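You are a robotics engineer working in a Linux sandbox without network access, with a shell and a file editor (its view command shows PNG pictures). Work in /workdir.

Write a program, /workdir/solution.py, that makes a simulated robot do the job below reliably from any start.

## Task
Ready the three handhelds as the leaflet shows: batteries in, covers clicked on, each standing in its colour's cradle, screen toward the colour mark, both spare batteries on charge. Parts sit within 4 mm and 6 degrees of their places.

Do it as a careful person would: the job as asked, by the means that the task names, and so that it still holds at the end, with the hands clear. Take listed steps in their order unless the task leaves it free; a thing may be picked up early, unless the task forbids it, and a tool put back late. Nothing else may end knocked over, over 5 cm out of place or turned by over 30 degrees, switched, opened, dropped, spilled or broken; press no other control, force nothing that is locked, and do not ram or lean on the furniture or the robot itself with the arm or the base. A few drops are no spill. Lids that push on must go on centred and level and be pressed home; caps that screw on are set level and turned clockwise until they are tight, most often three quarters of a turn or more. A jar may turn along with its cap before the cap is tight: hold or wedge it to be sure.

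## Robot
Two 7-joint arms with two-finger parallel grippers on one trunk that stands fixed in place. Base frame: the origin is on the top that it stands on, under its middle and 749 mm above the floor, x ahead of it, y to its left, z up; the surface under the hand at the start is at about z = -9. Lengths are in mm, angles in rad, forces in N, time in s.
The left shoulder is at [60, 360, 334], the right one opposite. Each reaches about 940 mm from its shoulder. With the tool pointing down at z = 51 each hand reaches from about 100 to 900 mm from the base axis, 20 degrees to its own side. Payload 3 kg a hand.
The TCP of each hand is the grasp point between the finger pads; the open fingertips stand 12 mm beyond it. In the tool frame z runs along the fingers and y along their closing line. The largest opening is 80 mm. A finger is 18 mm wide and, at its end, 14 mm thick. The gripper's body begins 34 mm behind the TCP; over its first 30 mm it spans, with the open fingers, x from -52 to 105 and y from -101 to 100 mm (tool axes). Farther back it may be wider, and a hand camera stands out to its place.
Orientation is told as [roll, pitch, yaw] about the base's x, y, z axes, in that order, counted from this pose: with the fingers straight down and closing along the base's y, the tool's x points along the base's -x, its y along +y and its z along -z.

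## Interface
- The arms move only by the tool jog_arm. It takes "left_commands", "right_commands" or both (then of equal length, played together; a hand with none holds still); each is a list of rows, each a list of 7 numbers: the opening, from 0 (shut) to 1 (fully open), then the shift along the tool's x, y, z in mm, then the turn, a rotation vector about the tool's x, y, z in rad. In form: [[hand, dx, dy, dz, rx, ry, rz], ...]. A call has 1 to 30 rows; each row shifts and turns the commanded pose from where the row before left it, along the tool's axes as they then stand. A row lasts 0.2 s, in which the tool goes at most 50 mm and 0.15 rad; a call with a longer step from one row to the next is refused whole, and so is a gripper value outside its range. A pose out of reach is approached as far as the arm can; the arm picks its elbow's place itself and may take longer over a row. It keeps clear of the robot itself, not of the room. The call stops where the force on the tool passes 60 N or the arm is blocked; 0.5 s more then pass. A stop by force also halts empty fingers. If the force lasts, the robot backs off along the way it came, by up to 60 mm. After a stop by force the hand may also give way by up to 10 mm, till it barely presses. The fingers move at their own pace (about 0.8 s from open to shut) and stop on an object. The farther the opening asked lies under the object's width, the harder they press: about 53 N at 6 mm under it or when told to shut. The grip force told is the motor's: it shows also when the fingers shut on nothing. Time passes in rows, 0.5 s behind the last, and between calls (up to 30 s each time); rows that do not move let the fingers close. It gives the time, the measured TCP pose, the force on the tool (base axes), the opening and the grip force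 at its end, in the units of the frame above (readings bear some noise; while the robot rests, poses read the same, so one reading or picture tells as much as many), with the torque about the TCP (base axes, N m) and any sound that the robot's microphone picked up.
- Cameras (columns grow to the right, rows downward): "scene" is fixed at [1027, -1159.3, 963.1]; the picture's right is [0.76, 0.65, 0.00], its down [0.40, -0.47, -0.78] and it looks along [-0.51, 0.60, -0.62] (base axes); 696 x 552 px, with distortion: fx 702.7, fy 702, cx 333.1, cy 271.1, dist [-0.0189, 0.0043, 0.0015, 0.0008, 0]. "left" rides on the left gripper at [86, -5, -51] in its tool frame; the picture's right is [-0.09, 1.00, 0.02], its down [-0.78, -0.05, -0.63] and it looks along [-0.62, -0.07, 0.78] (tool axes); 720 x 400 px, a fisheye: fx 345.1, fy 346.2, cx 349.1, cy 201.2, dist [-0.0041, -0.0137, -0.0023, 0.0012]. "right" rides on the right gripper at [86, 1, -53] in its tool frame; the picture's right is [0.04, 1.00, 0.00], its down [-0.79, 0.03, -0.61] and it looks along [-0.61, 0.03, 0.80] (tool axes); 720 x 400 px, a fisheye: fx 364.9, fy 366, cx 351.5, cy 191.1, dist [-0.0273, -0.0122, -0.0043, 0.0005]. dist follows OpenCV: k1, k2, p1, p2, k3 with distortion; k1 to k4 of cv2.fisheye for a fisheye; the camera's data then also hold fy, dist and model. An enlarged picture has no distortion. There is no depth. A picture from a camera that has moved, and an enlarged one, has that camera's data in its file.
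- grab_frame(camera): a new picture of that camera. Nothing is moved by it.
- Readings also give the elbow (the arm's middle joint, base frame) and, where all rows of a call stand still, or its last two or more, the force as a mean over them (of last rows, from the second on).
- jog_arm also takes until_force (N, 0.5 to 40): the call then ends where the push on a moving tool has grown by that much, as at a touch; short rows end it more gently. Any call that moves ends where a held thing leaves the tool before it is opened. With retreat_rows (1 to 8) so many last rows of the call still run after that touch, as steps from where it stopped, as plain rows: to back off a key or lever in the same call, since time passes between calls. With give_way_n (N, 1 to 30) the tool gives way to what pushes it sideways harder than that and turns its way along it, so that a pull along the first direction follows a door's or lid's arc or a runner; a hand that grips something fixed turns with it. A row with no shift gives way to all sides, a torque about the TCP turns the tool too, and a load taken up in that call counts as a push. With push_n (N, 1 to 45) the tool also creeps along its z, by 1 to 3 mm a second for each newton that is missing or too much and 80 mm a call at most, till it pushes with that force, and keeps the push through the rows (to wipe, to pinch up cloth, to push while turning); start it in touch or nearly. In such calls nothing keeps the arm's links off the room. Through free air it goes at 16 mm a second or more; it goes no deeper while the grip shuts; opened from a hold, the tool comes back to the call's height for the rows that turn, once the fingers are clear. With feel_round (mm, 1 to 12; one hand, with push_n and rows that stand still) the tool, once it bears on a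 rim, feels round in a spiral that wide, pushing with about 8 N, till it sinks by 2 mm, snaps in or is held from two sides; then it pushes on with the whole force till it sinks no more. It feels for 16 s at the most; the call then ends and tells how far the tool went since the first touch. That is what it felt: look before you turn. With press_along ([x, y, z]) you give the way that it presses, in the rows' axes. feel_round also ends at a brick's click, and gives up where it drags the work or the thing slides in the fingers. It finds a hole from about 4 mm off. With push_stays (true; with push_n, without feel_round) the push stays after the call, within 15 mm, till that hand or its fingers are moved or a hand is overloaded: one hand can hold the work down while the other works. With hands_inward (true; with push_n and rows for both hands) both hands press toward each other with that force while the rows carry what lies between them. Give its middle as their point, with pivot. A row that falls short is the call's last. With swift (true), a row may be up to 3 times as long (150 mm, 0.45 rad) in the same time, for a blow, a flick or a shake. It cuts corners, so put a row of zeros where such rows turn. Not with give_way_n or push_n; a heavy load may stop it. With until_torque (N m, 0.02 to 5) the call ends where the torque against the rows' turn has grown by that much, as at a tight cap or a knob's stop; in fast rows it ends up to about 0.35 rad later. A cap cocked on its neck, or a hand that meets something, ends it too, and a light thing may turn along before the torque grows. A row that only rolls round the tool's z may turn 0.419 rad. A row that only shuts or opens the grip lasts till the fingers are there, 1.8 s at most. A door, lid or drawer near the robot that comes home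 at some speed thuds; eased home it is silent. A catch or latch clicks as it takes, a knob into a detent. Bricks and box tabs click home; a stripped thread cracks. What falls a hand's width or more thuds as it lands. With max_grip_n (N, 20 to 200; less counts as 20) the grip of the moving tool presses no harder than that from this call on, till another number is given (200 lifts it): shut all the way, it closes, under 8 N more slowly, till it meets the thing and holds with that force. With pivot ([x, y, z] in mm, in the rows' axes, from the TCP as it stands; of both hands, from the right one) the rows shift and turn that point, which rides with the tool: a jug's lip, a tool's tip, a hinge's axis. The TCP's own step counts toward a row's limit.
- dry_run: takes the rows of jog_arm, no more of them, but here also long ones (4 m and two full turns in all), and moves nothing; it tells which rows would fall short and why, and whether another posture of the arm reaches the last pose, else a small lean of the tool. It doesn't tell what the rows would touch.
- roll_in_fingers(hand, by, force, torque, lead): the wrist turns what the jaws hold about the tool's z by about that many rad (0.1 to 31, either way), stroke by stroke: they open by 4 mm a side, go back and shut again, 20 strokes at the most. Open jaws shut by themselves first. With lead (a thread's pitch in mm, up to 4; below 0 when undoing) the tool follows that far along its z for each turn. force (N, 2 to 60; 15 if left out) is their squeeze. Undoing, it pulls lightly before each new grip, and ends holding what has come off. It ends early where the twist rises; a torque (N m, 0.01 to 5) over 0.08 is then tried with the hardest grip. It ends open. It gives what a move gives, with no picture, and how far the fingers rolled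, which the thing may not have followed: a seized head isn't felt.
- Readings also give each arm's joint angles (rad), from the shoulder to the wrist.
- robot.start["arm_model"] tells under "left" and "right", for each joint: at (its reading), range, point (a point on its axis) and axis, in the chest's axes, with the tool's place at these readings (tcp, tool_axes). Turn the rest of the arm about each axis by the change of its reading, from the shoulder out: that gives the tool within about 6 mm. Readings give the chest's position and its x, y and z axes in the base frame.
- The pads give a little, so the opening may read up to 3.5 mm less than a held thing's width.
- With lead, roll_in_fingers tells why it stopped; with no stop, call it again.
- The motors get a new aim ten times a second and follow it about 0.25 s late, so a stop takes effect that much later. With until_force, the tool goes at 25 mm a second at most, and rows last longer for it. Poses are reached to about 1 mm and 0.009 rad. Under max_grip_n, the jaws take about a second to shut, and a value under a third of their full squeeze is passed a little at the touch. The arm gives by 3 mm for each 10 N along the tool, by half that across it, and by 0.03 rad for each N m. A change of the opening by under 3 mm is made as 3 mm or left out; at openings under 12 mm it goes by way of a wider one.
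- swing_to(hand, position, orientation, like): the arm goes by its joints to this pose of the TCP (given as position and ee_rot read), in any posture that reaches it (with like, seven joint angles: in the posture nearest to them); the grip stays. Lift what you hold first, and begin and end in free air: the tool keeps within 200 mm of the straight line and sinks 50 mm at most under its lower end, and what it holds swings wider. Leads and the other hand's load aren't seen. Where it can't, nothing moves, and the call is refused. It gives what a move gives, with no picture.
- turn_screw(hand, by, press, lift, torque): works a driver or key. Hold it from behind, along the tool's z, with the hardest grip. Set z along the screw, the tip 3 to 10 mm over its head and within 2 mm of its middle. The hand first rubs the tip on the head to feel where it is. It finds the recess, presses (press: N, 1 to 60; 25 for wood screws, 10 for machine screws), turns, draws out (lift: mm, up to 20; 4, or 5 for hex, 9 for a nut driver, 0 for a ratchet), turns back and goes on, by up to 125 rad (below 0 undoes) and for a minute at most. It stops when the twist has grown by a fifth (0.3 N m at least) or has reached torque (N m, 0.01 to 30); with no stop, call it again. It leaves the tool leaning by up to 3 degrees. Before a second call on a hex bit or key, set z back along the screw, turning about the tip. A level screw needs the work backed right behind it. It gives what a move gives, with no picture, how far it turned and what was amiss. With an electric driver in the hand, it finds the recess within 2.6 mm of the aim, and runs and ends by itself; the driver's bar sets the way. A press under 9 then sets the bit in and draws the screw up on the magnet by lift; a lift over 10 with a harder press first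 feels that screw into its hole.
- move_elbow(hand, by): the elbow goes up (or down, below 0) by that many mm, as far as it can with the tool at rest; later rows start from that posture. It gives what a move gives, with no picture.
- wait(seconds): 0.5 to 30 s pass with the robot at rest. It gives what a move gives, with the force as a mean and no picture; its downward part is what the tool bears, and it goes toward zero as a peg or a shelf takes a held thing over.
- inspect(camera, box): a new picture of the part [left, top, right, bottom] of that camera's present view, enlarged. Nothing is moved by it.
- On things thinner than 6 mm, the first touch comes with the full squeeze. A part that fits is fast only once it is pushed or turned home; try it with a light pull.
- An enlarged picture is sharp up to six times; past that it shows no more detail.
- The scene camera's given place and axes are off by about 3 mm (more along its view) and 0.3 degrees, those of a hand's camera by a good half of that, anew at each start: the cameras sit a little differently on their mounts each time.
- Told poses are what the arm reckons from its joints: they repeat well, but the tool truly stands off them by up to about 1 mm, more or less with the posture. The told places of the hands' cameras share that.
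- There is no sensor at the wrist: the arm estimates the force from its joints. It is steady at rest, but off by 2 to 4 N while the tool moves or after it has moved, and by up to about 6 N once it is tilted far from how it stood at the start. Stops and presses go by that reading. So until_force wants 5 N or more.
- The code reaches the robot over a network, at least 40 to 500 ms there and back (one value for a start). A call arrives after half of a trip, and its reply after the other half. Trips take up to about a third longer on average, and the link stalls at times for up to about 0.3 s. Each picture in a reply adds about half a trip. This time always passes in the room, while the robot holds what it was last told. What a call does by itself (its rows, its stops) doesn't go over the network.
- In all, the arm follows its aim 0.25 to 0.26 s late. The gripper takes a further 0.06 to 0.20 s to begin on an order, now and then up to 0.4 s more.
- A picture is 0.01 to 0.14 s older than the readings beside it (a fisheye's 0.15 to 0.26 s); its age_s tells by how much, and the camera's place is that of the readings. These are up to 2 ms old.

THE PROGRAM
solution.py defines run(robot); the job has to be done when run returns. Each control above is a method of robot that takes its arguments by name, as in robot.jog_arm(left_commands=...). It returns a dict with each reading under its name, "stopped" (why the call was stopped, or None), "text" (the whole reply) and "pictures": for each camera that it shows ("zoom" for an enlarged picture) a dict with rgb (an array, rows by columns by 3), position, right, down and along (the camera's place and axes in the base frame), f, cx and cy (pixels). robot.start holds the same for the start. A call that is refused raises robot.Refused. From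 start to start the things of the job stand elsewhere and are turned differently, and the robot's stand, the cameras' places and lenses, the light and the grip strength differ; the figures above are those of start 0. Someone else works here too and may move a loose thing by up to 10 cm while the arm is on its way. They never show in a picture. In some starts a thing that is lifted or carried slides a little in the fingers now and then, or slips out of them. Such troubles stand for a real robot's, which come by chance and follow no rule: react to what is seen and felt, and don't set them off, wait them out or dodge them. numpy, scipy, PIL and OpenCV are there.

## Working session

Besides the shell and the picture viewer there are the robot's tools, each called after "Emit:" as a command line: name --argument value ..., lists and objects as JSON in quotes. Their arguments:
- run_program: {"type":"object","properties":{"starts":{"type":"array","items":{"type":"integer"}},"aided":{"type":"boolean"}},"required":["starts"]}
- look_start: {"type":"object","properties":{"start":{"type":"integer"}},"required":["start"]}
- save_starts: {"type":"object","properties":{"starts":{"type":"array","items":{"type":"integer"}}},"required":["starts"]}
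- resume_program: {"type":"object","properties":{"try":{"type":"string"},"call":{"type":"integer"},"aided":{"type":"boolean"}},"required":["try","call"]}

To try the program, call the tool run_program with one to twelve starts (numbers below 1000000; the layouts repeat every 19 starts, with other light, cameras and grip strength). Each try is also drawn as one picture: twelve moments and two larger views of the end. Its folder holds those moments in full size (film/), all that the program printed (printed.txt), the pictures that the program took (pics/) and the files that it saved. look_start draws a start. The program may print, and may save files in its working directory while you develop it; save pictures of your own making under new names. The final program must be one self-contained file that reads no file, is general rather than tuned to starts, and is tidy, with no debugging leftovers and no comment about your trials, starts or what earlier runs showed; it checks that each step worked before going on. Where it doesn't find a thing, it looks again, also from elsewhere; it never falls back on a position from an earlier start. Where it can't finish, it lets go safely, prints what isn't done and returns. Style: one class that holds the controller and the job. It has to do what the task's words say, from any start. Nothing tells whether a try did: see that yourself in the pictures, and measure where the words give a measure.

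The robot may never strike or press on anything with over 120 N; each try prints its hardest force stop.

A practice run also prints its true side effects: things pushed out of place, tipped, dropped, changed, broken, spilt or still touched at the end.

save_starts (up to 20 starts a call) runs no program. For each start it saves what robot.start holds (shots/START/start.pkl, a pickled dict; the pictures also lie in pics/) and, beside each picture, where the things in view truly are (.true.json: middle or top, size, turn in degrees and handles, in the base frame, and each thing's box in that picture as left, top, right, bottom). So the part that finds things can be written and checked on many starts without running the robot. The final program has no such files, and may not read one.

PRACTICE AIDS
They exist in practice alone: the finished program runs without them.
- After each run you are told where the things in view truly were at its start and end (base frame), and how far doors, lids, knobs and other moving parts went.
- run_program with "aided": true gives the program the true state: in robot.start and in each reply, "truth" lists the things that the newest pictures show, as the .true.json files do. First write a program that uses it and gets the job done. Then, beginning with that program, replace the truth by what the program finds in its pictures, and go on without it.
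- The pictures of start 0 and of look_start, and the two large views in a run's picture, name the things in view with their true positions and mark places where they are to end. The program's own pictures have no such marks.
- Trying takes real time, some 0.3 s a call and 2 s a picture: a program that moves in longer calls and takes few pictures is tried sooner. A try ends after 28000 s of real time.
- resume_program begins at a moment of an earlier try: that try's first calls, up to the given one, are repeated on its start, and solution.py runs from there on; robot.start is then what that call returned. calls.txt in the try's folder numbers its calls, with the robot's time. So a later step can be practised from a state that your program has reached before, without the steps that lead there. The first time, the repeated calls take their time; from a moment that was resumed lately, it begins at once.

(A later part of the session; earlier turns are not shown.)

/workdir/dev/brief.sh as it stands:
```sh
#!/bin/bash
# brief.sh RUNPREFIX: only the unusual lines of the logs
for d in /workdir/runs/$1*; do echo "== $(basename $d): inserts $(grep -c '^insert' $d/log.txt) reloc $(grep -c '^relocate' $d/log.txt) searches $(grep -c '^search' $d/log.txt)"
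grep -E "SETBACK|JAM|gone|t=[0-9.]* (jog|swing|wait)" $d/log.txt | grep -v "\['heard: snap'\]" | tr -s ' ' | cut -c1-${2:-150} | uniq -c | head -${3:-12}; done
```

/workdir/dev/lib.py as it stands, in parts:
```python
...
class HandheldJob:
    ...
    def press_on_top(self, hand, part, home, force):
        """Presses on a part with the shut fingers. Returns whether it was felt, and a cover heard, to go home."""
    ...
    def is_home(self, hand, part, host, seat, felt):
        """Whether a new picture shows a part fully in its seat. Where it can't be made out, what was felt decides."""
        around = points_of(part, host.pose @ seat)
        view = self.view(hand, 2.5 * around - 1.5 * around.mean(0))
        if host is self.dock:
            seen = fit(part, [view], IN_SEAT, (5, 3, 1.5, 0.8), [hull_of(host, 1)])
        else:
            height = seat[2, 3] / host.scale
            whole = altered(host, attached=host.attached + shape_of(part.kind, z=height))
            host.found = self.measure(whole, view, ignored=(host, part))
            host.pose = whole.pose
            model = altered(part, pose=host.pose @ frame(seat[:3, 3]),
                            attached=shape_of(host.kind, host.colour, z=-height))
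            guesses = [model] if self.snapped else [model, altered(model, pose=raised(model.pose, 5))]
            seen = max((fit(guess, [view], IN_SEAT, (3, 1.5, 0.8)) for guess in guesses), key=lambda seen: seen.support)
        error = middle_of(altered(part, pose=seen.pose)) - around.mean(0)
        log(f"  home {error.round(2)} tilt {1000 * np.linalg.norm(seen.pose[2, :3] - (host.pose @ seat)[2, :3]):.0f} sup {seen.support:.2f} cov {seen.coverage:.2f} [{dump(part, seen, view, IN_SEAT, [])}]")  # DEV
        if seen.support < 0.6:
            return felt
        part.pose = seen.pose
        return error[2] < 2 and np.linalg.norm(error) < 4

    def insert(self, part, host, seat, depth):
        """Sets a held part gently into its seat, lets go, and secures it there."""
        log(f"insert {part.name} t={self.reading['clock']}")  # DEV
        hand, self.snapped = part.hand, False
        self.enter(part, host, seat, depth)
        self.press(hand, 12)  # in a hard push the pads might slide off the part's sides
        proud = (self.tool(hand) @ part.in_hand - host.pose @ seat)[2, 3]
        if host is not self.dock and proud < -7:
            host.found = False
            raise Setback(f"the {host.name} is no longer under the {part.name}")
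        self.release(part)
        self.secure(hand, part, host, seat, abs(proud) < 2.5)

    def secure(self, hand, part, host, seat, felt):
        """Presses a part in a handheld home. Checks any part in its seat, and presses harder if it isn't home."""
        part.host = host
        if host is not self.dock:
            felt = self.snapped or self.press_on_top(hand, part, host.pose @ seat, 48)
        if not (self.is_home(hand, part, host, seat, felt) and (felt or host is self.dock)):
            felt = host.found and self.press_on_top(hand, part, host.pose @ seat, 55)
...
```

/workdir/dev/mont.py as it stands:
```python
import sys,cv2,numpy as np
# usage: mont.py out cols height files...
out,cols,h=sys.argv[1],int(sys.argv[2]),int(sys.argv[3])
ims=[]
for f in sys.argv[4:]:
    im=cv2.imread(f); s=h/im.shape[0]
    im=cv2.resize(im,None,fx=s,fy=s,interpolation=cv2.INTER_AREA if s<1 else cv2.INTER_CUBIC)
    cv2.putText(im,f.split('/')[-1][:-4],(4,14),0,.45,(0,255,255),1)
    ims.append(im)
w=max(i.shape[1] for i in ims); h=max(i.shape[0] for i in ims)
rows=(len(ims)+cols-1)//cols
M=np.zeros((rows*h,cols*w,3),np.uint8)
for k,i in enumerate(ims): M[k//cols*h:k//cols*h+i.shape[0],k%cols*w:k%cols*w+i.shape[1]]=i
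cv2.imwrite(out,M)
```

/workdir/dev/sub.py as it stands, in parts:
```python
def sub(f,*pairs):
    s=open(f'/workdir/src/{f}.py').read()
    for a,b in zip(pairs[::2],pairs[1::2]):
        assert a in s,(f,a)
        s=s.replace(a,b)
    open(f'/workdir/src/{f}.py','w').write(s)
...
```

```bash
cd /workdir && python3 - <<'E'
exec(open('dev/sub.py').read())
sub('i_handle', '''        self.secure(hand, part, host, seat, abs(proud) < 2.5)

    def secure(self, hand, part, host, seat, felt):
        """Presses a part in a handheld home. Checks any part in its seat, and presses harder if it isn't home."""
        part.host = host
        if host is not self.dock:
            felt = self.snapped or self.press_on_top(hand, part, host.pose @ seat, 48)
''', '''        felt = self.snapped if part.kind == "cover" else abs(proud) < (2.5 if host is self.dock else 1.2)
        self.secure(hand, part, host, seat, felt)

    def secure(self, hand, part, host, seat, felt):
        """Presses a part into a handheld unless it was felt to go home. Checks it, and presses harder if need be."""
        part.host = host
        if host is not self.dock:
            felt = felt or self.press_on_top(hand, part, host.pose @ seat, 48)
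''',
'return error[2] < 2 and np.linalg.norm(error) < 4', 'return -5 < error[2] < 2 and np.linalg.norm(error[:2]) < 4')
E
dev/build.sh; cat src/g_look.py
```

```text
    # ------------------------------------------------------------ looking

    def view(self, camera, points=None):
        """A new picture; with points, an enlarged one of the square around them."""
        lens = self.lenses[camera]
        if points is None:
            picture = self.call("grab_frame", camera=camera)["pictures"][camera]
        else:
            size = np.array(lens["rgb"].shape[1::-1])
            pose = self.tool(camera) @ self.mount[camera] if camera in SIDE else camera_pose(lens)
            pixels = project(lens, pose, points)
            pixels = np.clip(pixels[(pixels > -1e3).all(1)] if pixels.max() > 0 else [size / 2], 0, size)
            side = int(np.clip(np.ptp(pixels, axis=0).max() + 50, 120, size.min()))
            corner = np.clip((pixels.min(0) + pixels.max(0) - side) / 2, 0, size - side).astype(int)
            box = np.r_[corner, corner + side].tolist()
            picture = self.call("inspect", camera=camera, box=box)["pictures"]["zoom"]
        return new_view(picture, camera_pose(picture) @ self.mount_error[camera], self.robot_blocks())

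    def start_view(self, camera):
        return new_view(self.lenses[camera], camera_pose(self.lenses[camera]) @ self.mount_error[camera])

    def robot_blocks(self):
        """The robot and what it holds, as blocks that hide things from the cameras."""
        blocks = list(STAND)
        for hand in SIDE:
            tool, half = self.tool(hand), self.reading[hand + "_opening"] / 2
            centres, radii, _, _ = self.body_balls(hand, self.joints(hand), FINGER_BALLS)
            blocks += [(frame(centre), np.full(3, 0.85 * radius)) for centre, radius in zip(centres, radii)]
            blocks.append(block(tool, (-22, -102, -100), (22, 102, -33)))
            for finger in (tool, tool @ frame(rotation=turn(2, np.pi))):
                blocks += [block(finger, (-10, half - 3, -7), (10, half + 16, 11)),
                           block(finger, (-11, half + 4, -34), (11, half + 28, -4))]
        return blocks

    def screens(self, thing, view, *ignored):
        """The other things as blocks that may hide a thing in a view. A cover doesn't show against dark ones either."""
        others = self.placed(thing, *ignored)
        blocks = [piece for other in others for piece in blocks_of(other)]
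        blocks += [hull_of(part, 2) for part in self.parts if part.hand and part is not thing]
        if thing.kind == "cover":
            darks = PLATES + [piece for other in others for piece in blocks_of(other, ["dark"])]
            blocks += [veil(view.camera[:3, 3], pose, half + 2) for pose, half in darks]
        return blocks

    def look_at(self, point, distance, hands=tuple(SIDE), yaws=(0, 1.57, -1.57), tilts=(0.5, 0.1)):
        """Takes a hand's camera to a place from which it sees the point. Returns that hand."""
        blocks, hands = self.obstacles(), [hand for hand in hands if not self.held(OTHER[hand])]
        for away in (distance, 1.35 * distance):
            options = []
            for hand, yaw, tilt in itertools.product(hands, yaws, tilts):
                rotation = self.dock.pose[:3, :3] @ turn(2, yaw) @ turn(1, tilt) @ DOWN
                pose = frame(point - rotation @ carry(self.mount[hand], (0, -0.08 * away, away)), rotation)
                cost = self.reach_cost(hand, [pose], self.tool_balls(hand, FULL_OPENING, self.held(hand)), blocks, 30)
                options.append((cost + np.dot(gap(pose, self.tool(hand)), (0.001, 0.3)) - tilt, hand, pose))
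            cost, hand, pose = min(options, key=lambda option: option[0])
            if np.isfinite(cost):
                self.go(hand, [pose], blocks)
                self.call("wait", seconds=0.8)
                return hand
        raise Setback("no hand can look there")

    def get_bearings(self):
        """Finds the dock, and from it the table's height, the things' size and the limits of the room."""
        for hand in SIDE:
            self.glide(hand, raised(self.aim[hand], max(420 - self.aim[hand][2, 3], 1)))
        self.find_dock()
        pose = self.dock.pose
        self.walls = [block(pose, (330, -2e3, -100), (900, 2e3, 2e3)),
                      *(block(pose, (-900, near, -100), (900, far, 340)) for near, far in ((-2e3, -850), (850, 2e3)))]
        self.leaflet = [block(pose @ frame((45, 0, 0), turn(1, 0.55)), (0, -450, 0), (150, 450, 380))]  # until measured
        for hand in SIDE:
            room = clearance(link_frames(hand, FOLDED)[-1][1][:, None], 0, self.walls)
            self.parking[hand] = FOLDED[np.minimum(room, 160).argmax()]
        for hand in sorted(SIDE, key=lambda hand: -SIDE[hand] * middle_of(self.dock)[1]):
            self.look_at((pose[0, 3] - 170, pose[1, 3] - 250 * SIDE[hand], 0), 400, [hand])
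            self.calibrate(hand)
        self.measure_dock()
        self.measure_leaflet()

    def find_dock(self):
        """Finds the dock roughly, with the order of its colours; in new pictures if the first ones don't show it."""
        def views():
            yield from map(self.start_view, self.lenses)
            for hand in SIDE:
                yield self.view(hand)
                self.park(hand)
                yield self.view(hand)
                yield self.view("scene")

        for view in views():
            docks = [fit(altered(dock, pose=pose, found=True), [view], (10, 10, 0, 0, 0, 0.1, 0.05), (10, 6, 4, 3))
                     for dock in possible_docks()
                     for pose in spot(dock, view, frame((0, 0, self.table)), (400, 0), 700, 2)
                     if pose[:2, 0] @ pose[:2, 3] > 0]  # its front is toward the robot
            log("docks", [(round(dock.support, 2), round(dock.coverage, 2)) for dock in docks if dock.support > 0.4])  # DEV
            docks = [dock for dock in docks if dock.support > 0.5 and dock.coverage > 0.6]
            if docks:
                self.dock = best_fit(docks)
                return
        raise Setback("the dock is nowhere to be seen")

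    def calibrate(self, hand):
        """Corrects the place of a hand's camera by where it sees the open fingertips."""
        views = [new_view(picture, self.mount[hand]) for picture in (self.lenses[hand], self.view(hand).lens)]
        guesses = [new_thing("fingertips", pose=frame((x, 0, z))) for z in (0, -4, 4) for x in (0, -2.5, 2.5)]
        tips = best_fit(fit(guess, [view], (4, 4, 4, 0, 0, 0, 0), (5, 3, 1.5, 0.7))
                        for view in views for guess in guesses)
        log(f"tips {hand} {tips.pose[:3, 3].round(2)} sup {tips.support:.2f} cov {tips.coverage:.2f}")  # DEV
        if tips.support > 0.7 and tips.coverage > 0.35:
            error = inverse(self.mount[hand]) @ inverse(tips.pose) @ self.mount[hand]
            self.mount[hand], self.mount_error[hand] = self.mount[hand] @ error, self.mount_error[hand] @ error

    def measure_dock(self):
        """Measures the dock in two close views, and corrects the scene camera's place by it."""
        views, hands, overviews = [], tuple(SIDE), [self.view("scene", points_of(self.dock, self.dock.pose))]
        for y in (-165, 45):
            hands = [self.look_at(carry(self.dock.pose, (0, y, DOCK_TOP)), 210, hands, (0,), (0.3,))]
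            views.append(self.view(hands[0], points_of(self.dock, self.dock.pose)))
        guesses = [altered(self.dock, pose=self.dock.pose @ frame(shift)) for shift in (0, *circle(0, 12, 6))]
        dock = best_fit(fit(guess, views, (10, 10, 8, 0, 0, 0.03, 0.03), (14, 10, 6, 4, 2, 1, 0.7))
                        for guess in guesses)
        log(f"dock {dock.pose[:3, 3].round(1)} s {dock.scale:.4f} {list(dock.cradles)} sup {dock.support:.2f} cov {dock.coverage:.2f}")  # DEV
        if any(fit(dock, [view], SEEN_CLOSELY, (3, 1.5, 0.7)).support < 0.6 for view in views):
            raise Setback("the dock doesn't look as expected")
        self.dock, self.table = dock, dock.pose[2, 3]
        dock.edges = None  # DEV
        view = self.view("scene", points_of(dock, dock.pose))
        overviews += [view, self.start_view("scene")]
        seen = best_fit(fit(dock, [overview], (15, 15, 10, 0, 0, 0.01, 0), (20, 14, 10, 6, 4, 2))
                        for overview in overviews)
        log(f"scene off {(seen.pose - dock.pose)[:3, 3].round(1)} sup {seen.support:.2f} cov {seen.coverage:.2f}")  # DEV
        if seen.support > 0.6 and seen.coverage > 0.4:
            self.mount_error["scene"] = inverse(camera_pose(view.lens)) @ dock.pose @ inverse(seen.pose) @ view.camera
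        low, high = bounds(dock)
        self.walls.append(block(dock.pose, (-12, low[1] - 20, 0), (12, high[1] + 20, 8)))  # its screw lugs

    def measure_leaflet(self):
        """Finds the plane and the extent of the leaflet's print from two pictures taken side by side."""
        dock = self.dock.pose
        nominal = dock @ frame((130, 600, 0), turn(1, -0.96) @ turn(2, -np.pi / 2))
        for y in (-50, -200, 100):
            hand = self.look_at(carry(dock, (200, y, 130)), 470, yaws=(0,), tilts=(0.0, -0.2, 0.2))
            views = [self.view(hand)]
            self.glide(hand, self.aim[hand] @ frame((0, -40 * SIDE[hand], 0)), rest=5)
            points = stereo_points(views + [self.view(hand)], nominal, (1200, 520))
            local = carry(inverse(dock), points)
            points = points[(local[:, 0] > 50) & (local[:, 0] < 450) & (local[:, 2] > 25) & (local[:, 2] < 380)]
            if len(points) < 60:
                continue
            triples = self.random.choice(points, (200, 3))
            normals = unit(np.cross(triples[:, 1] - triples[:, 0], triples[:, 2] - triples[:, 0]))
            near = np.abs(np.einsum("tpi,ti->tp", points - triples[:, :1], normals)) < 6
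            points = points[near[(near.sum(1) * np.abs(normals).max(1).round(3).astype(bool)).argmax()]]
            points = points[(np.linalg.norm(points[:, None] - points, axis=2) < 50).sum(1) > 3]
            if len(points) < 50:
                continue
            normal = np.linalg.svd(points - points.mean(0), full_matrices=False)[2][2]
            normal *= np.sign(normal[2])
            along = unit(np.cross((0, 0, 1), normal))
            sheet = frame(points.mean(0), np.c_[along, np.cross(normal, along), normal])
            local = carry(inverse(sheet), points)
            low, high = local.min(0) - 30, local.max(0) + 30
            self.leaflet = [block(sheet, (low[0], -500, -200), (high[0], high[1], 3))]
            log("leaflet", len(points), normal.round(2), carry(sheet, [(x, v, 0) for v in ((self.table - sheet[2, 3]) / sheet[2, 1], high[1]) for x in (low[0], high[0])]).round().tolist())  # DEV
            return

    def search(self, view, middle, radius):
        """Looks for the missing parts in a view, within a square of the table."""
        for name in dict.fromkeys(part.name for part in self.parts if not part.found):
            missing = [part for part in self.parts if part.name == name and not part.found]
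            model, blocks, fits = missing[0], self.screens(missing[0], view), []
            for pose in spot(model, view, frame((0, 0, self.table)), middle, radius, 2 * len(missing) + 4):
                if self.room_around(model, pose) > -9:
                    fits.append(fit(altered(model, pose=pose), [view], ON_TABLE, (8, 5, 3, 2), blocks))
            for seen in sorted(fits, key=lambda seen: -seen.support * seen.coverage):
                log(f"  spot {name} {middle_of(seen).round()} sup {seen.support:.2f} cov {seen.coverage:.2f}") if seen.support > 0.45 and self.room_around(model, seen.pose) > -4 else None  # DEV
                sure = seen.support > 0.7 and seen.support ** 2 * seen.coverage > 0.38
                if missing and sure and self.room_around(model, seen.pose) > -5:
                    part = missing.pop(0)
                    part.pose, part.found, part.resting, part.host = seen.pose, True, True, None

    def sightings(self, part, view, middle, radius):
        """Fits of a part that may lie on any face, and aslant on top of anything; the likeliest first."""
        blocks, fits = self.screens(part, view), []
        solids = self.obstacles(*self.parts) + [piece for other in self.placed(part) for piece in blocks_of(other)]

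        def add(pose, resting):
            spreads = upended(ON_TABLE, pose) if resting else TUMBLED
            seen = fit(altered(part, pose=pose, resting=resting), [view], spreads, (10, 7, 5, 3, 2, 1), blocks)
            inner = np.vstack([carry(pose, half * list(itertools.product((-0.6, 0, 0.6), repeat=3)))
                               for pose, half in blocks_of(seen)])
            if seen.coverage > 0.4 and (clearance(inner[:, None], 0, solids) < 0).mean() < 0.15:
                fits.append(seen)
                fits.sort(key=lambda seen: -seen.support - 0.1 * seen.coverage - 0.11 * seen.resting)

        for rest in rests(part):
            for pose in spot(part, view, raised(rest, self.table), middle, radius, 4):
                add(pose, True)
            for height in (10, 35) if abs(rest[2, 2]) > 0.5 else ():
                for pose in spot(part, view, raised(rest, self.table + height), middle, radius, 4):
                    add(pose, False)
        for seen in [seen for seen in fits if seen.resting][:2]:
            add(raised(seen.pose, 6), False)
        for seen, tilt in itertools.product([seen for seen in fits if not seen.resting][:3], circle(0, 0.4, 4)):
            add(seen.pose @ frame(rotation=spin(tilt)), False)
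        return fits

    def examine(self, part, glimpses):
        """Looks closely at the first two places where a part seems to lie, to tell whether and how it does."""
        places = []
        for glimpse in glimpses:
            if glimpse.support > 0.45 and all(np.linalg.norm(middle_of(glimpse) - place) > 45 for place in places):
                places.append(middle_of(glimpse))
        for place in places[:2]:
            view = self.view(self.look_at(place, 190 + place[2] - self.table), circle(place, 110))
            fits = self.sightings(part, view, place, 40)
            fits and log(f"  examine {part.name} {middle_of(fits[0]).round()} up {fits[0].pose[2, :3].round(2)} resting {fits[0].resting} sup {fits[0].support:.2f} cov {fits[0].coverage:.2f} [{dump(part, fits[0], view, TUMBLED, self.screens(part, view))}]")  # DEV
            if fits and fits[0].support > (0.7 if fits[0].resting else 0.63):
                part.pose, part.found, part.resting, part.host = fits[0].pose, True, fits[0].resting, None
                return

    def room_around(self, part, pose):
        """How far a part at a pose on the table would stay from everything else."""
        points = points_of(part, pose, 12)
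        points[:, 2] = self.table + 11
        taller = [(middle, half + (0, 0, 20)) for middle, half in self.hulls(part)]
        return clearance(points, 0, self.obstacles(part)[1:] + taller)

    def find_missing(self):
        """Looks over the table until all parts are found: first where they were, then widely, then closely.

        A part that was lost, or that a whole round doesn't find, may have tumbled; it is looked for in any pose.
        """
        doubtful = [part for part in self.parts if not part.found and part.pose is not None]
        wide = [(carry(self.dock.pose, (-140, y, 0)), 470) for y in (-60, -420, 300)]
        places = [(middle_of(part), 330) for part in doubtful] + wide
        places += [(carry(self.dock.pose, (x, y, 0)), 330) for y in range(-650, 560, 240) for x in (-340, -130, 80)]
        for (count, (middle, distance)), camera in itertools.product(enumerate(places + wide), ("scene", "hand")):
            if all(part.found for part in self.parts) or self.fallen_parts():  # a fallen part may hide another
                return
            middle, radius = np.array((*middle[:2], self.table)), 0.6 * distance
            missing = [part for part in (doubtful if count < len(places) else self.parts) if not part.found]
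            with suppress(Setback):
                view = self.view(self.look_at(middle, distance) if camera == "hand" else camera, circle(middle, radius))
                log("search", camera, middle.round())  # DEV
                self.search(view, middle, radius + 60)
                for part in missing:
                    if part.found or camera == "hand":
                        self.examine(part, [altered(part, support=1)] if part.found
                                     else self.sightings(part, view, middle, radius + 60))
        for part in self.parts:
            if not part.found:
                print(f"A {part.name} is nowhere to be seen; going on without it.")
        self.parts = [part for part in self.parts if part.found]

    def measure(self, thing, view, spreads=SEEN_CLOSELY, ignored=(), guesses=()):
        """Updates the pose of a thing from a close view. Returns whether it is there or at a guessed pose."""
        blocks = self.screens(thing, view, *ignored)
        seen = fit(thing, [view], spreads, (5, 3, 1.5, 0.8), blocks)
        for guess in (thing.pose, *guesses):
            if seen.support < 0.85:
                reaches = (14, 10, 6, 3, 1.5, 0.8) if guess is thing.pose else (10, 6, 3, 1.5, 0.8)
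                other = fit(altered(thing, pose=guess), [view], spreads, reaches, blocks)
                seen = other if other.support > seen.support + 0.05 and other.coverage > 0.6 * seen.coverage else seen
        change = inverse(thing.pose) @ seen.pose; log(f"  see {thing.name} d {change[:3, 3].round(2)} r {(1000 * rotvec(change[:3, :3])).round()} sup {seen.support:.2f} cov {seen.coverage:.2f} [{dump(thing, seen, view, spreads, blocks)}]")  # DEV
        there = seen.support > (0.7 if thing.resting else 0.5) and seen.coverage > 0.1
        if there:
            thing.pose = seen.pose
        return there

    def measure_load(self, part, view=None):
        """Updates how a part sits in the fingers, where it may have swivelled. Returns whether it was seen there."""
        tool = self.tool(part.hand)
        part.pose = tool @ part.in_hand
        swivels = sorted(0.15 * (np.arange(-10, 11) if part.kind == "handheld" else np.arange(-2, 3)), key=abs)
        seen = self.measure(part, view or self.view(part.hand, points_of(part, part.pose)), IN_FINGERS,
                            guesses=[tool @ frame(rotation=turn(1, angle)) @ part.in_hand for angle in swivels])
        part.in_hand = inverse(tool) @ part.pose
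        return seen

    def confirm(self, part, hand):
        """Measures a part with the hand that hovers over it, and checks on its neighbours."""
        spreads = upended(SEEN_CLOSELY, part.pose) if part.resting else TUMBLED
        part.found = self.measure(part, self.view(hand, points_of(part, part.pose)), spreads)
        if part.resting and abs(level_frame(part)[2, 3] - self.table) > 7:
            part.found = False
        if not (self.review(self.view(hand), middle_of(part), part) and part.found):
            raise Setback(f"the {part.name} or a part near it has been moved")

    def review(self, view, middle, *ignored):
        """Checks that the loose parts around a point still lie where they did. Returns whether they all do."""
        near = [part for part in self.loose_parts()
                if part.resting and not among(part, ignored) and np.linalg.norm((middle_of(part) - middle)[:2]) < 260]
        for part in near:
            seen = fit(part, [view], upended(ON_TABLE, part.pose), (7, 4, 2), self.screens(part, view))
            if seen.coverage > 0.7 and seen.support > 0.7:
                part.pose = seen.pose
            elif seen.coverage > 0.5 and seen.support < 0.35:
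                log(f"  gone {part.name} sup {seen.support:.2f} cov {seen.coverage:.2f}")  # DEV
                part.found = False
        return all(part.found for part in near)
```

```bash
cd /workdir && ls runs/040_start163/pics | head -24 | tr '\n' ' '; ls runs | head -8 | tr '\n' ' '; ls runs/001*/pics runs/002*/pics | tr '\n' ' '
```

```text
000_left.json 000_left.png 000_right.json 000_right.png 000_scene.json 000_scene.png 009_right.json 009_right.png 015_left.json 015_left.png 016_zoom.json 016_zoom.png 020_zoom.json 020_zoom.png 024_zoom.json 024_zoom.png 025_zoom.json 025_zoom.png 029_left.json 029_left.png 031_left.json 031_left.png 032_zoom.json 032_zoom.png 003_start16 004_start0 006_start0 007_start0 008_start0 009_start0 010_start0 011_start0 ls: cannot access 'runs/001*/pics': No such file or directory
ls: cannot access 'runs/002*/pics': No such file or directory
```

```bash
cd /workdir && python3 dev/mont.py dev/a.png 1 800 runs/040_start163/pics/029_left.png; ls runs/003_start16/pics runs/004_start0/pics | grep png | tr '\n' ' '
```

```text
000_left.png 000_right.png 000_scene.png 001_zoom.png 002_zoom.png 003_zoom.png 004_zoom.png 005_zoom.png 006_zoom.png 007_zoom.png 008_zoom.png 009_zoom.png 010_zoom.png 011_zoom.png 012_zoom.png 000_left.png 000_right.png 000_scene.png 001_zoom.png 002_zoom.png 007_zoom.png 010_zoom.png 012_zoom.png 013_zoom.png 014_right.png 
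```

View /workdir/dev/a.png

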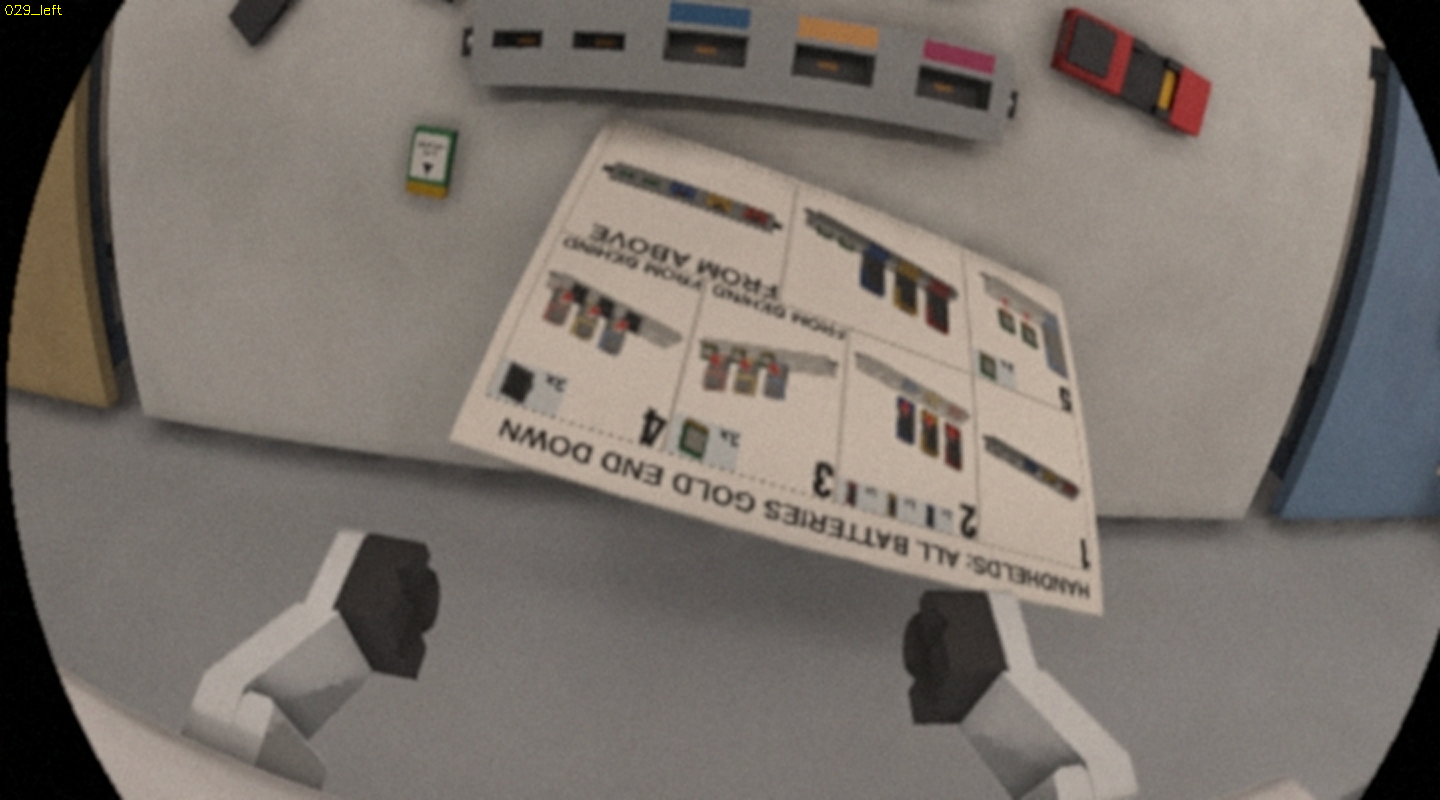

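```bash
cd /workdir && grep -n "1.2)" src/i_handle.py; grep -n "\-5 < error" src/i_handle.py; dev/build.sh; python3 -c "import ast;ast.parse(open('solution.py').read())"
```

```text
235:        felt = self.snapped if part.kind == "cover" else abs(proud) < (2.5 if host is self.dock else 1.2)
222:        return -5 < error[2] < 2 and np.linalg.norm(error[:2]) < 4
```

Emit:
run_program --starts '[166,167,168,169,170,171,172,173,174,175,176,121]'

```text
start 166: the program ran to its end; ended at 880 s after 518 calls; force stops 0; side effects: none; picture: runs/041_start166/film.png
truly, at the start (base frame, mm): red handheld middle [248.0, 383.0, 12.0], turned 99.0 degrees; battery middle [199.0, 490.0, 4.0], turned 119.0 degrees; yellow handheld middle [54.0, 143.0, 12.0], turned 121.0 degrees; battery middle [248.0, 83.0, 4.0], turned -42.0 degrees; blue handheld middle [244.0, 298.0, 12.0], turned -75.0 degrees; battery middle [106.0, -35.0, 4.0], turned -66.0 degrees; battery middle [212.0, -135.0, 4.0], turned 168.0 degrees; battery middle [286.0, -44.0, 4.0], turned -158.0 degrees; battery cover middle [397.0, -99.0, 5.0], turned -40.0 degrees; battery cover middle [364.0, 643.0, 5.0], turned 124.0 degrees; battery cover middle [79.0, 564.0, 5.0], turned 34.0 degrees; leaflet middle [559.0, 310.0, 141.0], turned -90.0 degrees
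truly, at the end (base frame, mm): red handheld middle [387.0, 448.0, 93.0], turned 90.0 degrees; battery middle [385.0, 113.0, 40.0], turned -89.0 degrees; yellow handheld middle [387.0, 353.0, 93.0], turned 91.0 degrees; blue handheld middle [388.0, 257.0, 93.0], turned 90.0 degrees; battery middle [386.0, 177.0, 40.0], turned -90.0 degrees; battery cover middle [395.0, 353.0, 80.0], turned -89.0 degrees; battery cover middle [395.0, 448.0, 80.0], turned 90.0 degrees; battery cover middle [395.0, 257.0, 80.0], turned 90.0 degrees

start 167: the program ran to its end; ended at 782 s after 491 calls; force stops 0; side effects: none; picture: runs/041_start167/film.png
truly, at the start (base frame, mm): red handheld middle [248.0, 15.0, 5.0], turned -104.0 degrees; battery middle [350.0, 391.0, -3.0], turned -150.0 degrees; yellow handheld middle [247.0, 258.0, 5.0], turned -85.0 degrees; battery middle [348.0, -223.0, -3.0], turned -32.0 degrees; blue handheld middle [182.0, 125.0, 5.0], turned -84.0 degrees; battery middle [200.0, -115.0, -3.0], turned 128.0 degrees; battery middle [476.0, -207.0, -3.0], turned 149.0 degrees; battery middle [173.0, 595.0, -3.0], turned -107.0 degrees; battery cover middle [310.0, 120.0, -2.0], turned -162.0 degrees; battery cover middle [236.0, 418.0, -2.0], turned -7.0 degrees; battery cover middle [353.0, -101.0, -2.0], turned -179.0 degrees; leaflet middle [682.0, 250.0, 119.0], turned -84.0 degrees
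truly, at the end (base frame, mm): red handheld middle [420.0, 293.0, 82.0], turned 90.0 degrees; battery middle [416.0, 34.0, 32.0], turned 90.0 degrees; yellow handheld middle [420.0, 202.0, 82.0], turned 90.0 degrees; blue handheld middle [420.0, 110.0, 82.0], turned 90.0 degrees; battery middle [416.0, -27.0, 32.0], turned 89.0 degrees; battery cover middle [427.0, 110.0, 70.0], turned 90.0 degrees

start 168: the program ran to its end; ended at 1070 s after 538 calls; force stops 0; side effects: none; picture: runs/041_start168/film.png
truly, at the start (base frame, mm): red handheld middle [143.0, 217.0, 13.0], turned -89.0 degrees; battery middle [109.0, -187.0, 5.0], turned -163.0 degrees; yellow handheld middle [214.0, 83.0, 13.0], turned 67.0 degrees; battery middle [287.0, -135.0, 5.0], turned -47.0 degrees; blue handheld middle [135.0, -41.0, 13.0], turned 99.0 degrees; battery middle [-13.0, -216.0, 5.0], turned -4.0 degrees; battery middle [464.0, -233.0, 5.0], turned -9.0 degrees; battery middle [366.0, -212.0, 5.0], turned -121.0 degrees; battery cover middle [394.0, 299.0, 6.0], turned -117.0 degrees; battery cover middle [254.0, 294.0, 6.0], turned 55.0 degrees; battery cover middle [321.0, 465.0, 6.0], turned -171.0 degrees; leaflet middle [611.0, 66.0, 131.0], turned -89.0 degrees
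truly, at the end (base frame, mm): red handheld middle [409.0, 201.0, 86.0], turned 83.0 degrees; battery middle [371.0, -100.0, 38.0], turned 83.0 degrees; yellow handheld middle [399.0, 115.0, 86.0], turned 83.0 degrees; blue handheld middle [389.0, 28.0, 86.0], turned 83.0 degrees; battery middle [377.0, -43.0, 38.0], turned 83.0 degrees; battery cover middle [395.0, 28.0, 75.0], turned 83.0 degrees

start 169: the program ran to its end; ended at 1029 s after 625 calls; force stops 0; side effects: none; picture: runs/041_start169/film.png
truly, at the start (base frame, mm): red handheld middle [290.0, 53.0, 6.0], turned -98.0 degrees; battery middle [392.0, 326.0, -2.0], turned -146.0 degrees; yellow handheld middle [209.0, -139.0, 6.0], turned -157.0 degrees; battery middle [275.0, -307.0, -2.0], turned -75.0 degrees; blue handheld middle [267.0, 175.0, 6.0], turned -119.0 degrees; battery middle [495.0, -204.0, -2.0], turned 13.0 degrees; battery cover middle [0.0, 180.0, -1.0], turned 111.0 degrees; battery cover middle [200.0, 501.0, -1.0], turned 99.0 degrees; battery cover middle [458.0, -287.0, -1.0], turned 84.0 degrees; leaflet middle [614.0, 90.0, 128.0], turned -96.0 degrees
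truly, at the end (base frame, mm): red handheld middle [408.0, 210.0, 83.0], turned 94.0 degrees; yellow handheld middle [412.0, 120.0, 83.0], turned 94.0 degrees; blue handheld middle [419.0, 28.0, 83.0], turned 94.0 degrees; battery middle [423.0, -108.0, 33.0], turned -86.0 degrees; battery middle [420.0, -48.0, 33.0], turned -87.0 degrees; battery cover middle [426.0, 28.0, 71.0], turned 94.0 degrees; battery cover middle [415.0, 210.0, 71.0], turned 94.0 degrees

start 170: the program ran to its end; ended at 979 s after 528 calls; force stops 0; side effects: none; picture: runs/041_start170/film.png
truly, at the start (base frame, mm): red handheld middle [244.0, 321.0, 11.0], turned 142.0 degrees; battery middle [152.0, 646.0, 3.0], turned 88.0 degrees; yellow handheld middle [256.0, 85.0, 11.0], turned 114.0 degrees; battery middle [97.0, 47.0, 3.0], turned 107.0 degrees; blue handheld middle [283.0, 210.0, 11.0], turned -77.0 degrees; battery middle [231.0, -189.0, 3.0], turned 138.0 degrees; battery middle [107.0, 244.0, 3.0], turned 167.0 degrees; battery middle [301.0, -98.0, 3.0], turned -151.0 degrees; battery cover middle [386.0, -198.0, 4.0], turned -76.0 degrees; battery cover middle [244.0, 520.0, 4.0], turned -62.0 degrees; battery cover middle [88.0, -195.0, 4.0], turned 145.0 degrees; leaflet middle [586.0, 239.0, 120.0], turned -92.0 degrees
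truly, at the end (base frame, mm): red handheld middle [391.0, 352.0, 83.0], turned 95.0 degrees; yellow handheld middle [399.0, 267.0, 83.0], turned 95.0 degrees; battery middle [412.0, 109.0, 36.0], turned -85.0 degrees; blue handheld middle [408.0, 181.0, 83.0], turned 95.0 degrees; battery middle [417.0, 52.0, 36.0], turned -85.0 degrees; battery cover middle [406.0, 268.0, 72.0], turned -85.0 degrees; battery cover middle [398.0, 353.0, 72.0], turned 95.0 degrees; battery cover middle [414.0, 182.0, 72.0], turned 95.0 degrees

start 171: the program ran to its end; ended at 669 s after 425 calls; force stops 0; side effects: none; picture: runs/041_start171/film.png
truly, at the start (base frame, mm): red handheld middle [411.0, -348.0, 6.0], turned -58.0 degrees; battery middle [388.0, -506.0, -2.0], turned 132.0 degrees; yellow handheld middle [236.0, -224.0, 6.0], turned -26.0 degrees; battery middle [640.0, -433.0, -2.0], turned -71.0 degrees; blue handheld middle [268.0, -464.0, 6.0], turned -114.0 degrees; battery middle [596.0, -549.0, -2.0], turned 39.0 degrees; battery middle [123.0, 83.0, -2.0], turned 132.0 degrees; battery middle [485.0, -533.0, -2.0], turned -34.0 degrees; battery cover middle [493.0, -624.0, -2.0], turned 21.0 degrees; battery cover middle [209.0, -92.0, -2.0], turned -60.0 degrees; battery cover middle [130.0, -210.0, -2.0], turned 148.0 degrees; leaflet middle [544.0, 58.0, 129.0], turned -34.0 degrees
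truly, at the end (base frame, mm): red handheld middle [354.0, -74.0, 83.0], turned 130.0 degrees; battery middle [558.0, -321.0, 32.0], turned 130.0 degrees; yellow handheld middle [413.0, -144.0, 83.0], turned 130.0 degrees; blue handheld middle [472.0, -213.0, 83.0], turned 130.0 degrees; battery middle [518.0, -275.0, 32.0], turned 130.0 degrees; battery cover middle [477.0, -209.0, 71.0], turned -50.0 degrees; battery cover middle [418.0, -139.0, 71.0], turned 130.0 degrees; battery cover middle [359.0, -69.0, 71.0], turned -50.0 degrees

start 172: the program ran to its end; ended at 973 s after 557 calls; force stops 0; side effects: none; picture: runs/041_start172/film.png
truly, at the start (base frame, mm): red handheld middle [301.0, -186.0, 8.0], turned 89.0 degrees; battery middle [255.0, -102.0, -1.0], turned 44.0 degrees; yellow handheld middle [280.0, 11.0, 8.0], turned -74.0 degrees; battery middle [325.0, -399.0, -1.0], turned 36.0 degrees; blue handheld middle [248.0, -274.0, 8.0], turned 83.0 degrees; battery middle [437.0, -641.0, -1.0], turned 16.0 degrees; battery middle [454.0, -522.0, -1.0], turned 26.0 degrees; battery middle [403.0, 219.0, -1.0], turned 124.0 degrees; battery cover middle [132.0, 219.0, 0.0], turned 101.0 degrees; battery cover middle [112.0, 70.0, 0.0], turned 59.0 degrees; battery cover middle [362.0, -522.0, 0.0], turned -166.0 degrees; leaflet middle [629.0, -261.0, 125.0], turned -79.0 degrees
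truly, at the end (base frame, mm): red handheld middle [421.0, 6.0, 89.0], turned 92.0 degrees; yellow handheld middle [425.0, -90.0, 89.0], turned 92.0 degrees; battery middle [433.0, -331.0, 36.0], turned -87.0 degrees; blue handheld middle [430.0, -186.0, 89.0], turned 92.0 degrees; battery middle [431.0, -266.0, 36.0], turned -88.0 degrees; battery cover middle [437.0, -185.0, 76.0], turned 92.0 degrees; battery cover middle [429.0, 6.0, 76.0], turned 92.0 degrees; battery cover middle [433.0, -89.0, 76.0], turned 92.0 degrees

start 173: the program ran to its end; ended at 898 s after 451 calls; force stops 0; side effects: none; picture: runs/041_start173/film.png
truly, at the start (base frame, mm): red handheld middle [218.0, -123.0, 11.0], turned 83.0 degrees; battery middle [237.0, -614.0, 3.0], turned -142.0 degrees; yellow handheld middle [296.0, -333.0, 11.0], turned -6.0 degrees; battery middle [147.0, -510.0, 3.0], turned -123.0 degrees; blue handheld middle [197.0, -46.0, 11.0], turned -97.0 degrees; battery middle [236.0, -494.0, 3.0], turned -117.0 degrees; battery middle [296.0, 302.0, 3.0], turned -140.0 degrees; battery middle [142.0, -226.0, 3.0], turned 30.0 degrees; battery cover middle [326.0, 111.0, 4.0], turned 50.0 degrees; battery cover middle [458.0, -496.0, 4.0], turned 167.0 degrees; battery cover middle [142.0, 99.0, 4.0], turned 58.0 degrees; leaflet middle [605.0, -30.0, 131.0], turned -96.0 degrees
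truly, at the end (base frame, mm): red handheld middle [414.0, -4.0, 88.0], turned 87.0 degrees; yellow handheld middle [410.0, -95.0, 88.0], turned 87.0 degrees; battery middle [395.0, -324.0, 37.0], turned 87.0 degrees; blue handheld middle [405.0, -186.0, 88.0], turned 87.0 degrees; battery middle [399.0, -263.0, 37.0], turned -93.0 degrees; battery cover middle [417.0, -95.0, 76.0], turned -93.0 degrees

start 174: the program ran to its end; ended at 777 s after 498 calls; force stops 0; side effects: none; picture: runs/041_start174/film.png
truly, at the start (base frame, mm): red handheld middle [140.0, 1.0, 10.0], turned 2.0 degrees; battery middle [302.0, -241.0, 2.0], turned 115.0 degrees; yellow handheld middle [200.0, -140.0, 10.0], turned 91.0 degrees; battery middle [237.0, -358.0, 2.0], turned 173.0 degrees; blue handheld middle [293.0, 31.0, 10.0], turned -87.0 degrees; battery middle [341.0, -98.0, 2.0], turned -24.0 degrees; battery middle [411.0, -466.0, 2.0], turned 66.0 degrees; battery cover middle [415.0, 354.0, 3.0], turned 77.0 degrees; battery cover middle [200.0, 133.0, 3.0], turned 38.0 degrees; battery cover middle [399.0, -323.0, 3.0], turned 85.0 degrees; leaflet middle [655.0, 71.0, 139.0], turned -93.0 degrees
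truly, at the end (base frame, mm): red handheld middle [422.0, 117.0, 87.0], turned 93.0 degrees; yellow handheld middle [427.0, 26.0, 87.0], turned 93.0 degrees; battery middle [431.0, -141.0, 37.0], turned -88.0 degrees; blue handheld middle [430.0, -66.0, 87.0], turned 92.0 degrees; battery middle [434.0, -203.0, 37.0], turned -87.0 degrees; battery cover middle [430.0, 117.0, 75.0], turned -87.0 degrees; battery cover middle [438.0, -66.0, 75.0], turned -88.0 degrees; battery cover middle [434.0, 26.0, 75.0], turned 93.0 degrees

start 175: the program ran to its end; ended at 908 s after 518 calls; force stops 0; side effects: none; picture: runs/041_start175/film.png
truly, at the start (base frame, mm): red handheld middle [255.0, 194.0, 3.0], turned 74.0 degrees; battery middle [293.0, -124.0, -4.0], turned 178.0 degrees; yellow handheld middle [160.0, 57.0, 3.0], turned 85.0 degrees; battery middle [297.0, 74.0, -4.0], turned 173.0 degrees; blue handheld middle [265.0, 283.0, 3.0], turned -107.0 degrees; battery middle [250.0, -212.0, -4.0], turned -61.0 degrees; battery middle [506.0, -120.0, -4.0], turned 66.0 degrees; battery middle [87.0, -103.0, -4.0], turned 8.0 degrees; battery cover middle [354.0, 426.0, -3.0], turned 17.0 degrees; battery cover middle [208.0, 487.0, -3.0], turned -96.0 degrees; battery cover middle [249.0, 662.0, -3.0], turned -101.0 degrees; leaflet middle [597.0, 116.0, 113.0], turned -79.0 degrees
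truly, at the end (base frame, mm): red handheld middle [400.0, 313.0, 74.0], turned 92.0 degrees; yellow handheld middle [402.0, 229.0, 74.0], turned 92.0 degrees; blue handheld middle [405.0, 145.0, 74.0], turned 92.0 degrees; battery middle [405.0, 75.0, 27.0], turned -88.0 degrees; battery middle [406.0, 19.0, 27.0], turned -88.0 degrees; battery cover middle [407.0, 314.0, 63.0], turned 92.0 degrees; battery cover middle [411.0, 146.0, 63.0], turned 92.0 degrees; battery cover middle [409.0, 229.0, 63.0], turned -88.0 degrees

start 176: the program ran to its end; ended at 866 s after 489 calls; force stops 0; side effects: none; picture: runs/041_start176/film.png
truly, at the start (base frame, mm): red handheld middle [128.0, 23.0, 8.0], turned -12.0 degrees; battery middle [262.0, -308.0, 0.0], turned 77.0 degrees; yellow handheld middle [265.0, 8.0, 8.0], turned 130.0 degrees; battery middle [456.0, -416.0, 0.0], turned 154.0 degrees; blue handheld middle [296.0, -176.0, 8.0], turned -100.0 degrees; battery middle [294.0, 207.0, 0.0], turned -27.0 degrees; battery middle [511.0, -286.0, 0.0], turned -47.0 degrees; battery middle [313.0, -472.0, 0.0], turned 78.0 degrees; battery cover middle [357.0, -402.0, 1.0], turned -14.0 degrees; battery cover middle [298.0, 315.0, 1.0], turned 37.0 degrees; battery cover middle [420.0, 293.0, 1.0], turned -57.0 degrees; leaflet middle [644.0, 99.0, 137.0], turned -93.0 degrees
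truly, at the end (base frame, mm): red handheld middle [445.0, 112.0, 81.0], turned 88.0 degrees; yellow handheld middle [442.0, 26.0, 81.0], turned 88.0 degrees; blue handheld middle [438.0, -62.0, 81.0], turned 88.0 degrees; battery middle [430.0, -195.0, 33.0], turned -92.0 degrees; battery middle [433.0, -136.0, 33.0], turned -92.0 degrees; battery cover middle [445.0, -62.0, 70.0], turned 88.0 degrees; battery cover middle [449.0, 25.0, 70.0], turned -92.0 degrees; battery cover middle [452.0, 112.0, 70.0], turned 88.0 degrees

start 121: the program ran to its end; ended at 773 s after 445 calls; force stops 0; side effects: none; picture: runs/041_start121/film.png
truly, at the start (base frame, mm): red handheld middle [194.0, 233.0, 12.0], turned -88.0 degrees; battery middle [256.0, 37.0, 4.0], turned -176.0 degrees; yellow handheld middle [257.0, 486.0, 12.0], turned -73.0 degrees; battery middle [393.0, 593.0, 4.0], turned 39.0 degrees; blue handheld middle [255.0, 359.0, 12.0], turned -91.0 degrees; battery middle [123.0, 121.0, 4.0], turned 66.0 degrees; battery middle [208.0, 693.0, 4.0], turned -85.0 degrees; battery middle [121.0, 533.0, 4.0], turned -33.0 degrees; battery cover middle [304.0, -142.0, 4.0], turned 49.0 degrees; battery cover middle [517.0, 49.0, 4.0], turned -9.0 degrees; battery cover middle [153.0, -54.0, 4.0], turned 158.0 degrees; leaflet middle [611.0, 465.0, 122.0], turned -87.0 degrees
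truly, at the end (base frame, mm): red handheld middle [407.0, 467.0, 89.0], turned 89.0 degrees; yellow handheld middle [405.0, 373.0, 89.0], turned 89.0 degrees; blue handheld middle [403.0, 281.0, 89.0], turned 89.0 degrees; battery middle [398.0, 205.0, 39.0], turned 89.0 degrees; battery middle [397.0, 142.0, 39.0], turned 89.0 degrees; battery cover middle [414.0, 467.0, 78.0], turned -91.0 degrees; battery cover middle [411.0, 281.0, 78.0], turned -91.0 degrees; battery cover middle [412.0, 373.0, 78.0], turned -91.0 degrees
```

```bash
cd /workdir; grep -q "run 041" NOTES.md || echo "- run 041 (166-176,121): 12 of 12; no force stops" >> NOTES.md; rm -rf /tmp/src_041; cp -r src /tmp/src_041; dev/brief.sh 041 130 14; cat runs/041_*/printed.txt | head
```

```text
== 041_start121: inserts 11 reloc 4 searches 5
== 041_start166: inserts 11 reloc 7 searches 8
      1  t=377.0 swing_to ['stopped (left hand): the held thing left the tool; the commanded pose is now the measured one']
      1 SETBACK the left arm was stopped on its way
== 041_start167: inserts 11 reloc 5 searches 5
      1 SETBACK the cover can't be taken as planned
== 041_start168: inserts 11 reloc 5 searches 7
      1 SETBACK the fingers missed the battery
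== 041_start169: inserts 11 reloc 6 searches 36
      1 SETBACK the fingers missed the cover
      1 SETBACK no hand gets at the parts
== 041_start170: inserts 11 reloc 6 searches 30
== 041_start171: inserts 13 reloc 4 searches 8
      1  t=526.1 swing_to ['stopped (right hand): the held thing left the tool; the commanded pose is now the measured one']
      1 SETBACK the right arm was stopped on its way
      1  t=616.8 swing_to ['stopped (right hand): the held thing left the tool; the commanded pose is now the measured one']
      1 SETBACK the right arm was stopped on its way
== 041_start172: inserts 11 reloc 6 searches 13
      1  t=210.3 jog_arm ['stopped in row 2 (left hand): the held thing left the tool; the commanded pose is now the measured one']
      1 SETBACK the battery isn't in the fingers
      1  t=804.0 jog_arm ['stopped in row 6 (left hand): the held thing left the tool; the commanded pose is now the measured one']
      1 SETBACK the battery isn't in the fingers
      1  t=909.6 jog_arm ['stopped in row 1 (left hand): the held thing left the tool; the commanded pose is now the measured one']
      1 SETBACK the battery isn't in the fingers
== 041_start173: inserts 12 reloc 4 searches 6
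      1  gone yellow handheld sup 0.18 cov 0.95
      1 SETBACK the battery or a part near it has been moved
      1 SETBACK the right arm finds no clear way
== 041_start174: inserts 11 reloc 4 searches 5
== 041_start175: inserts 11 reloc 5 searches 13
== 041_start176: inserts 11 reloc 3 searches 6
      1  t=147.7 jog_arm ['stopped in row 7 (left hand): the held thing left the tool; the commanded pose is now the measured one']
      1 SETBACK the battery isn't in the fingers
```

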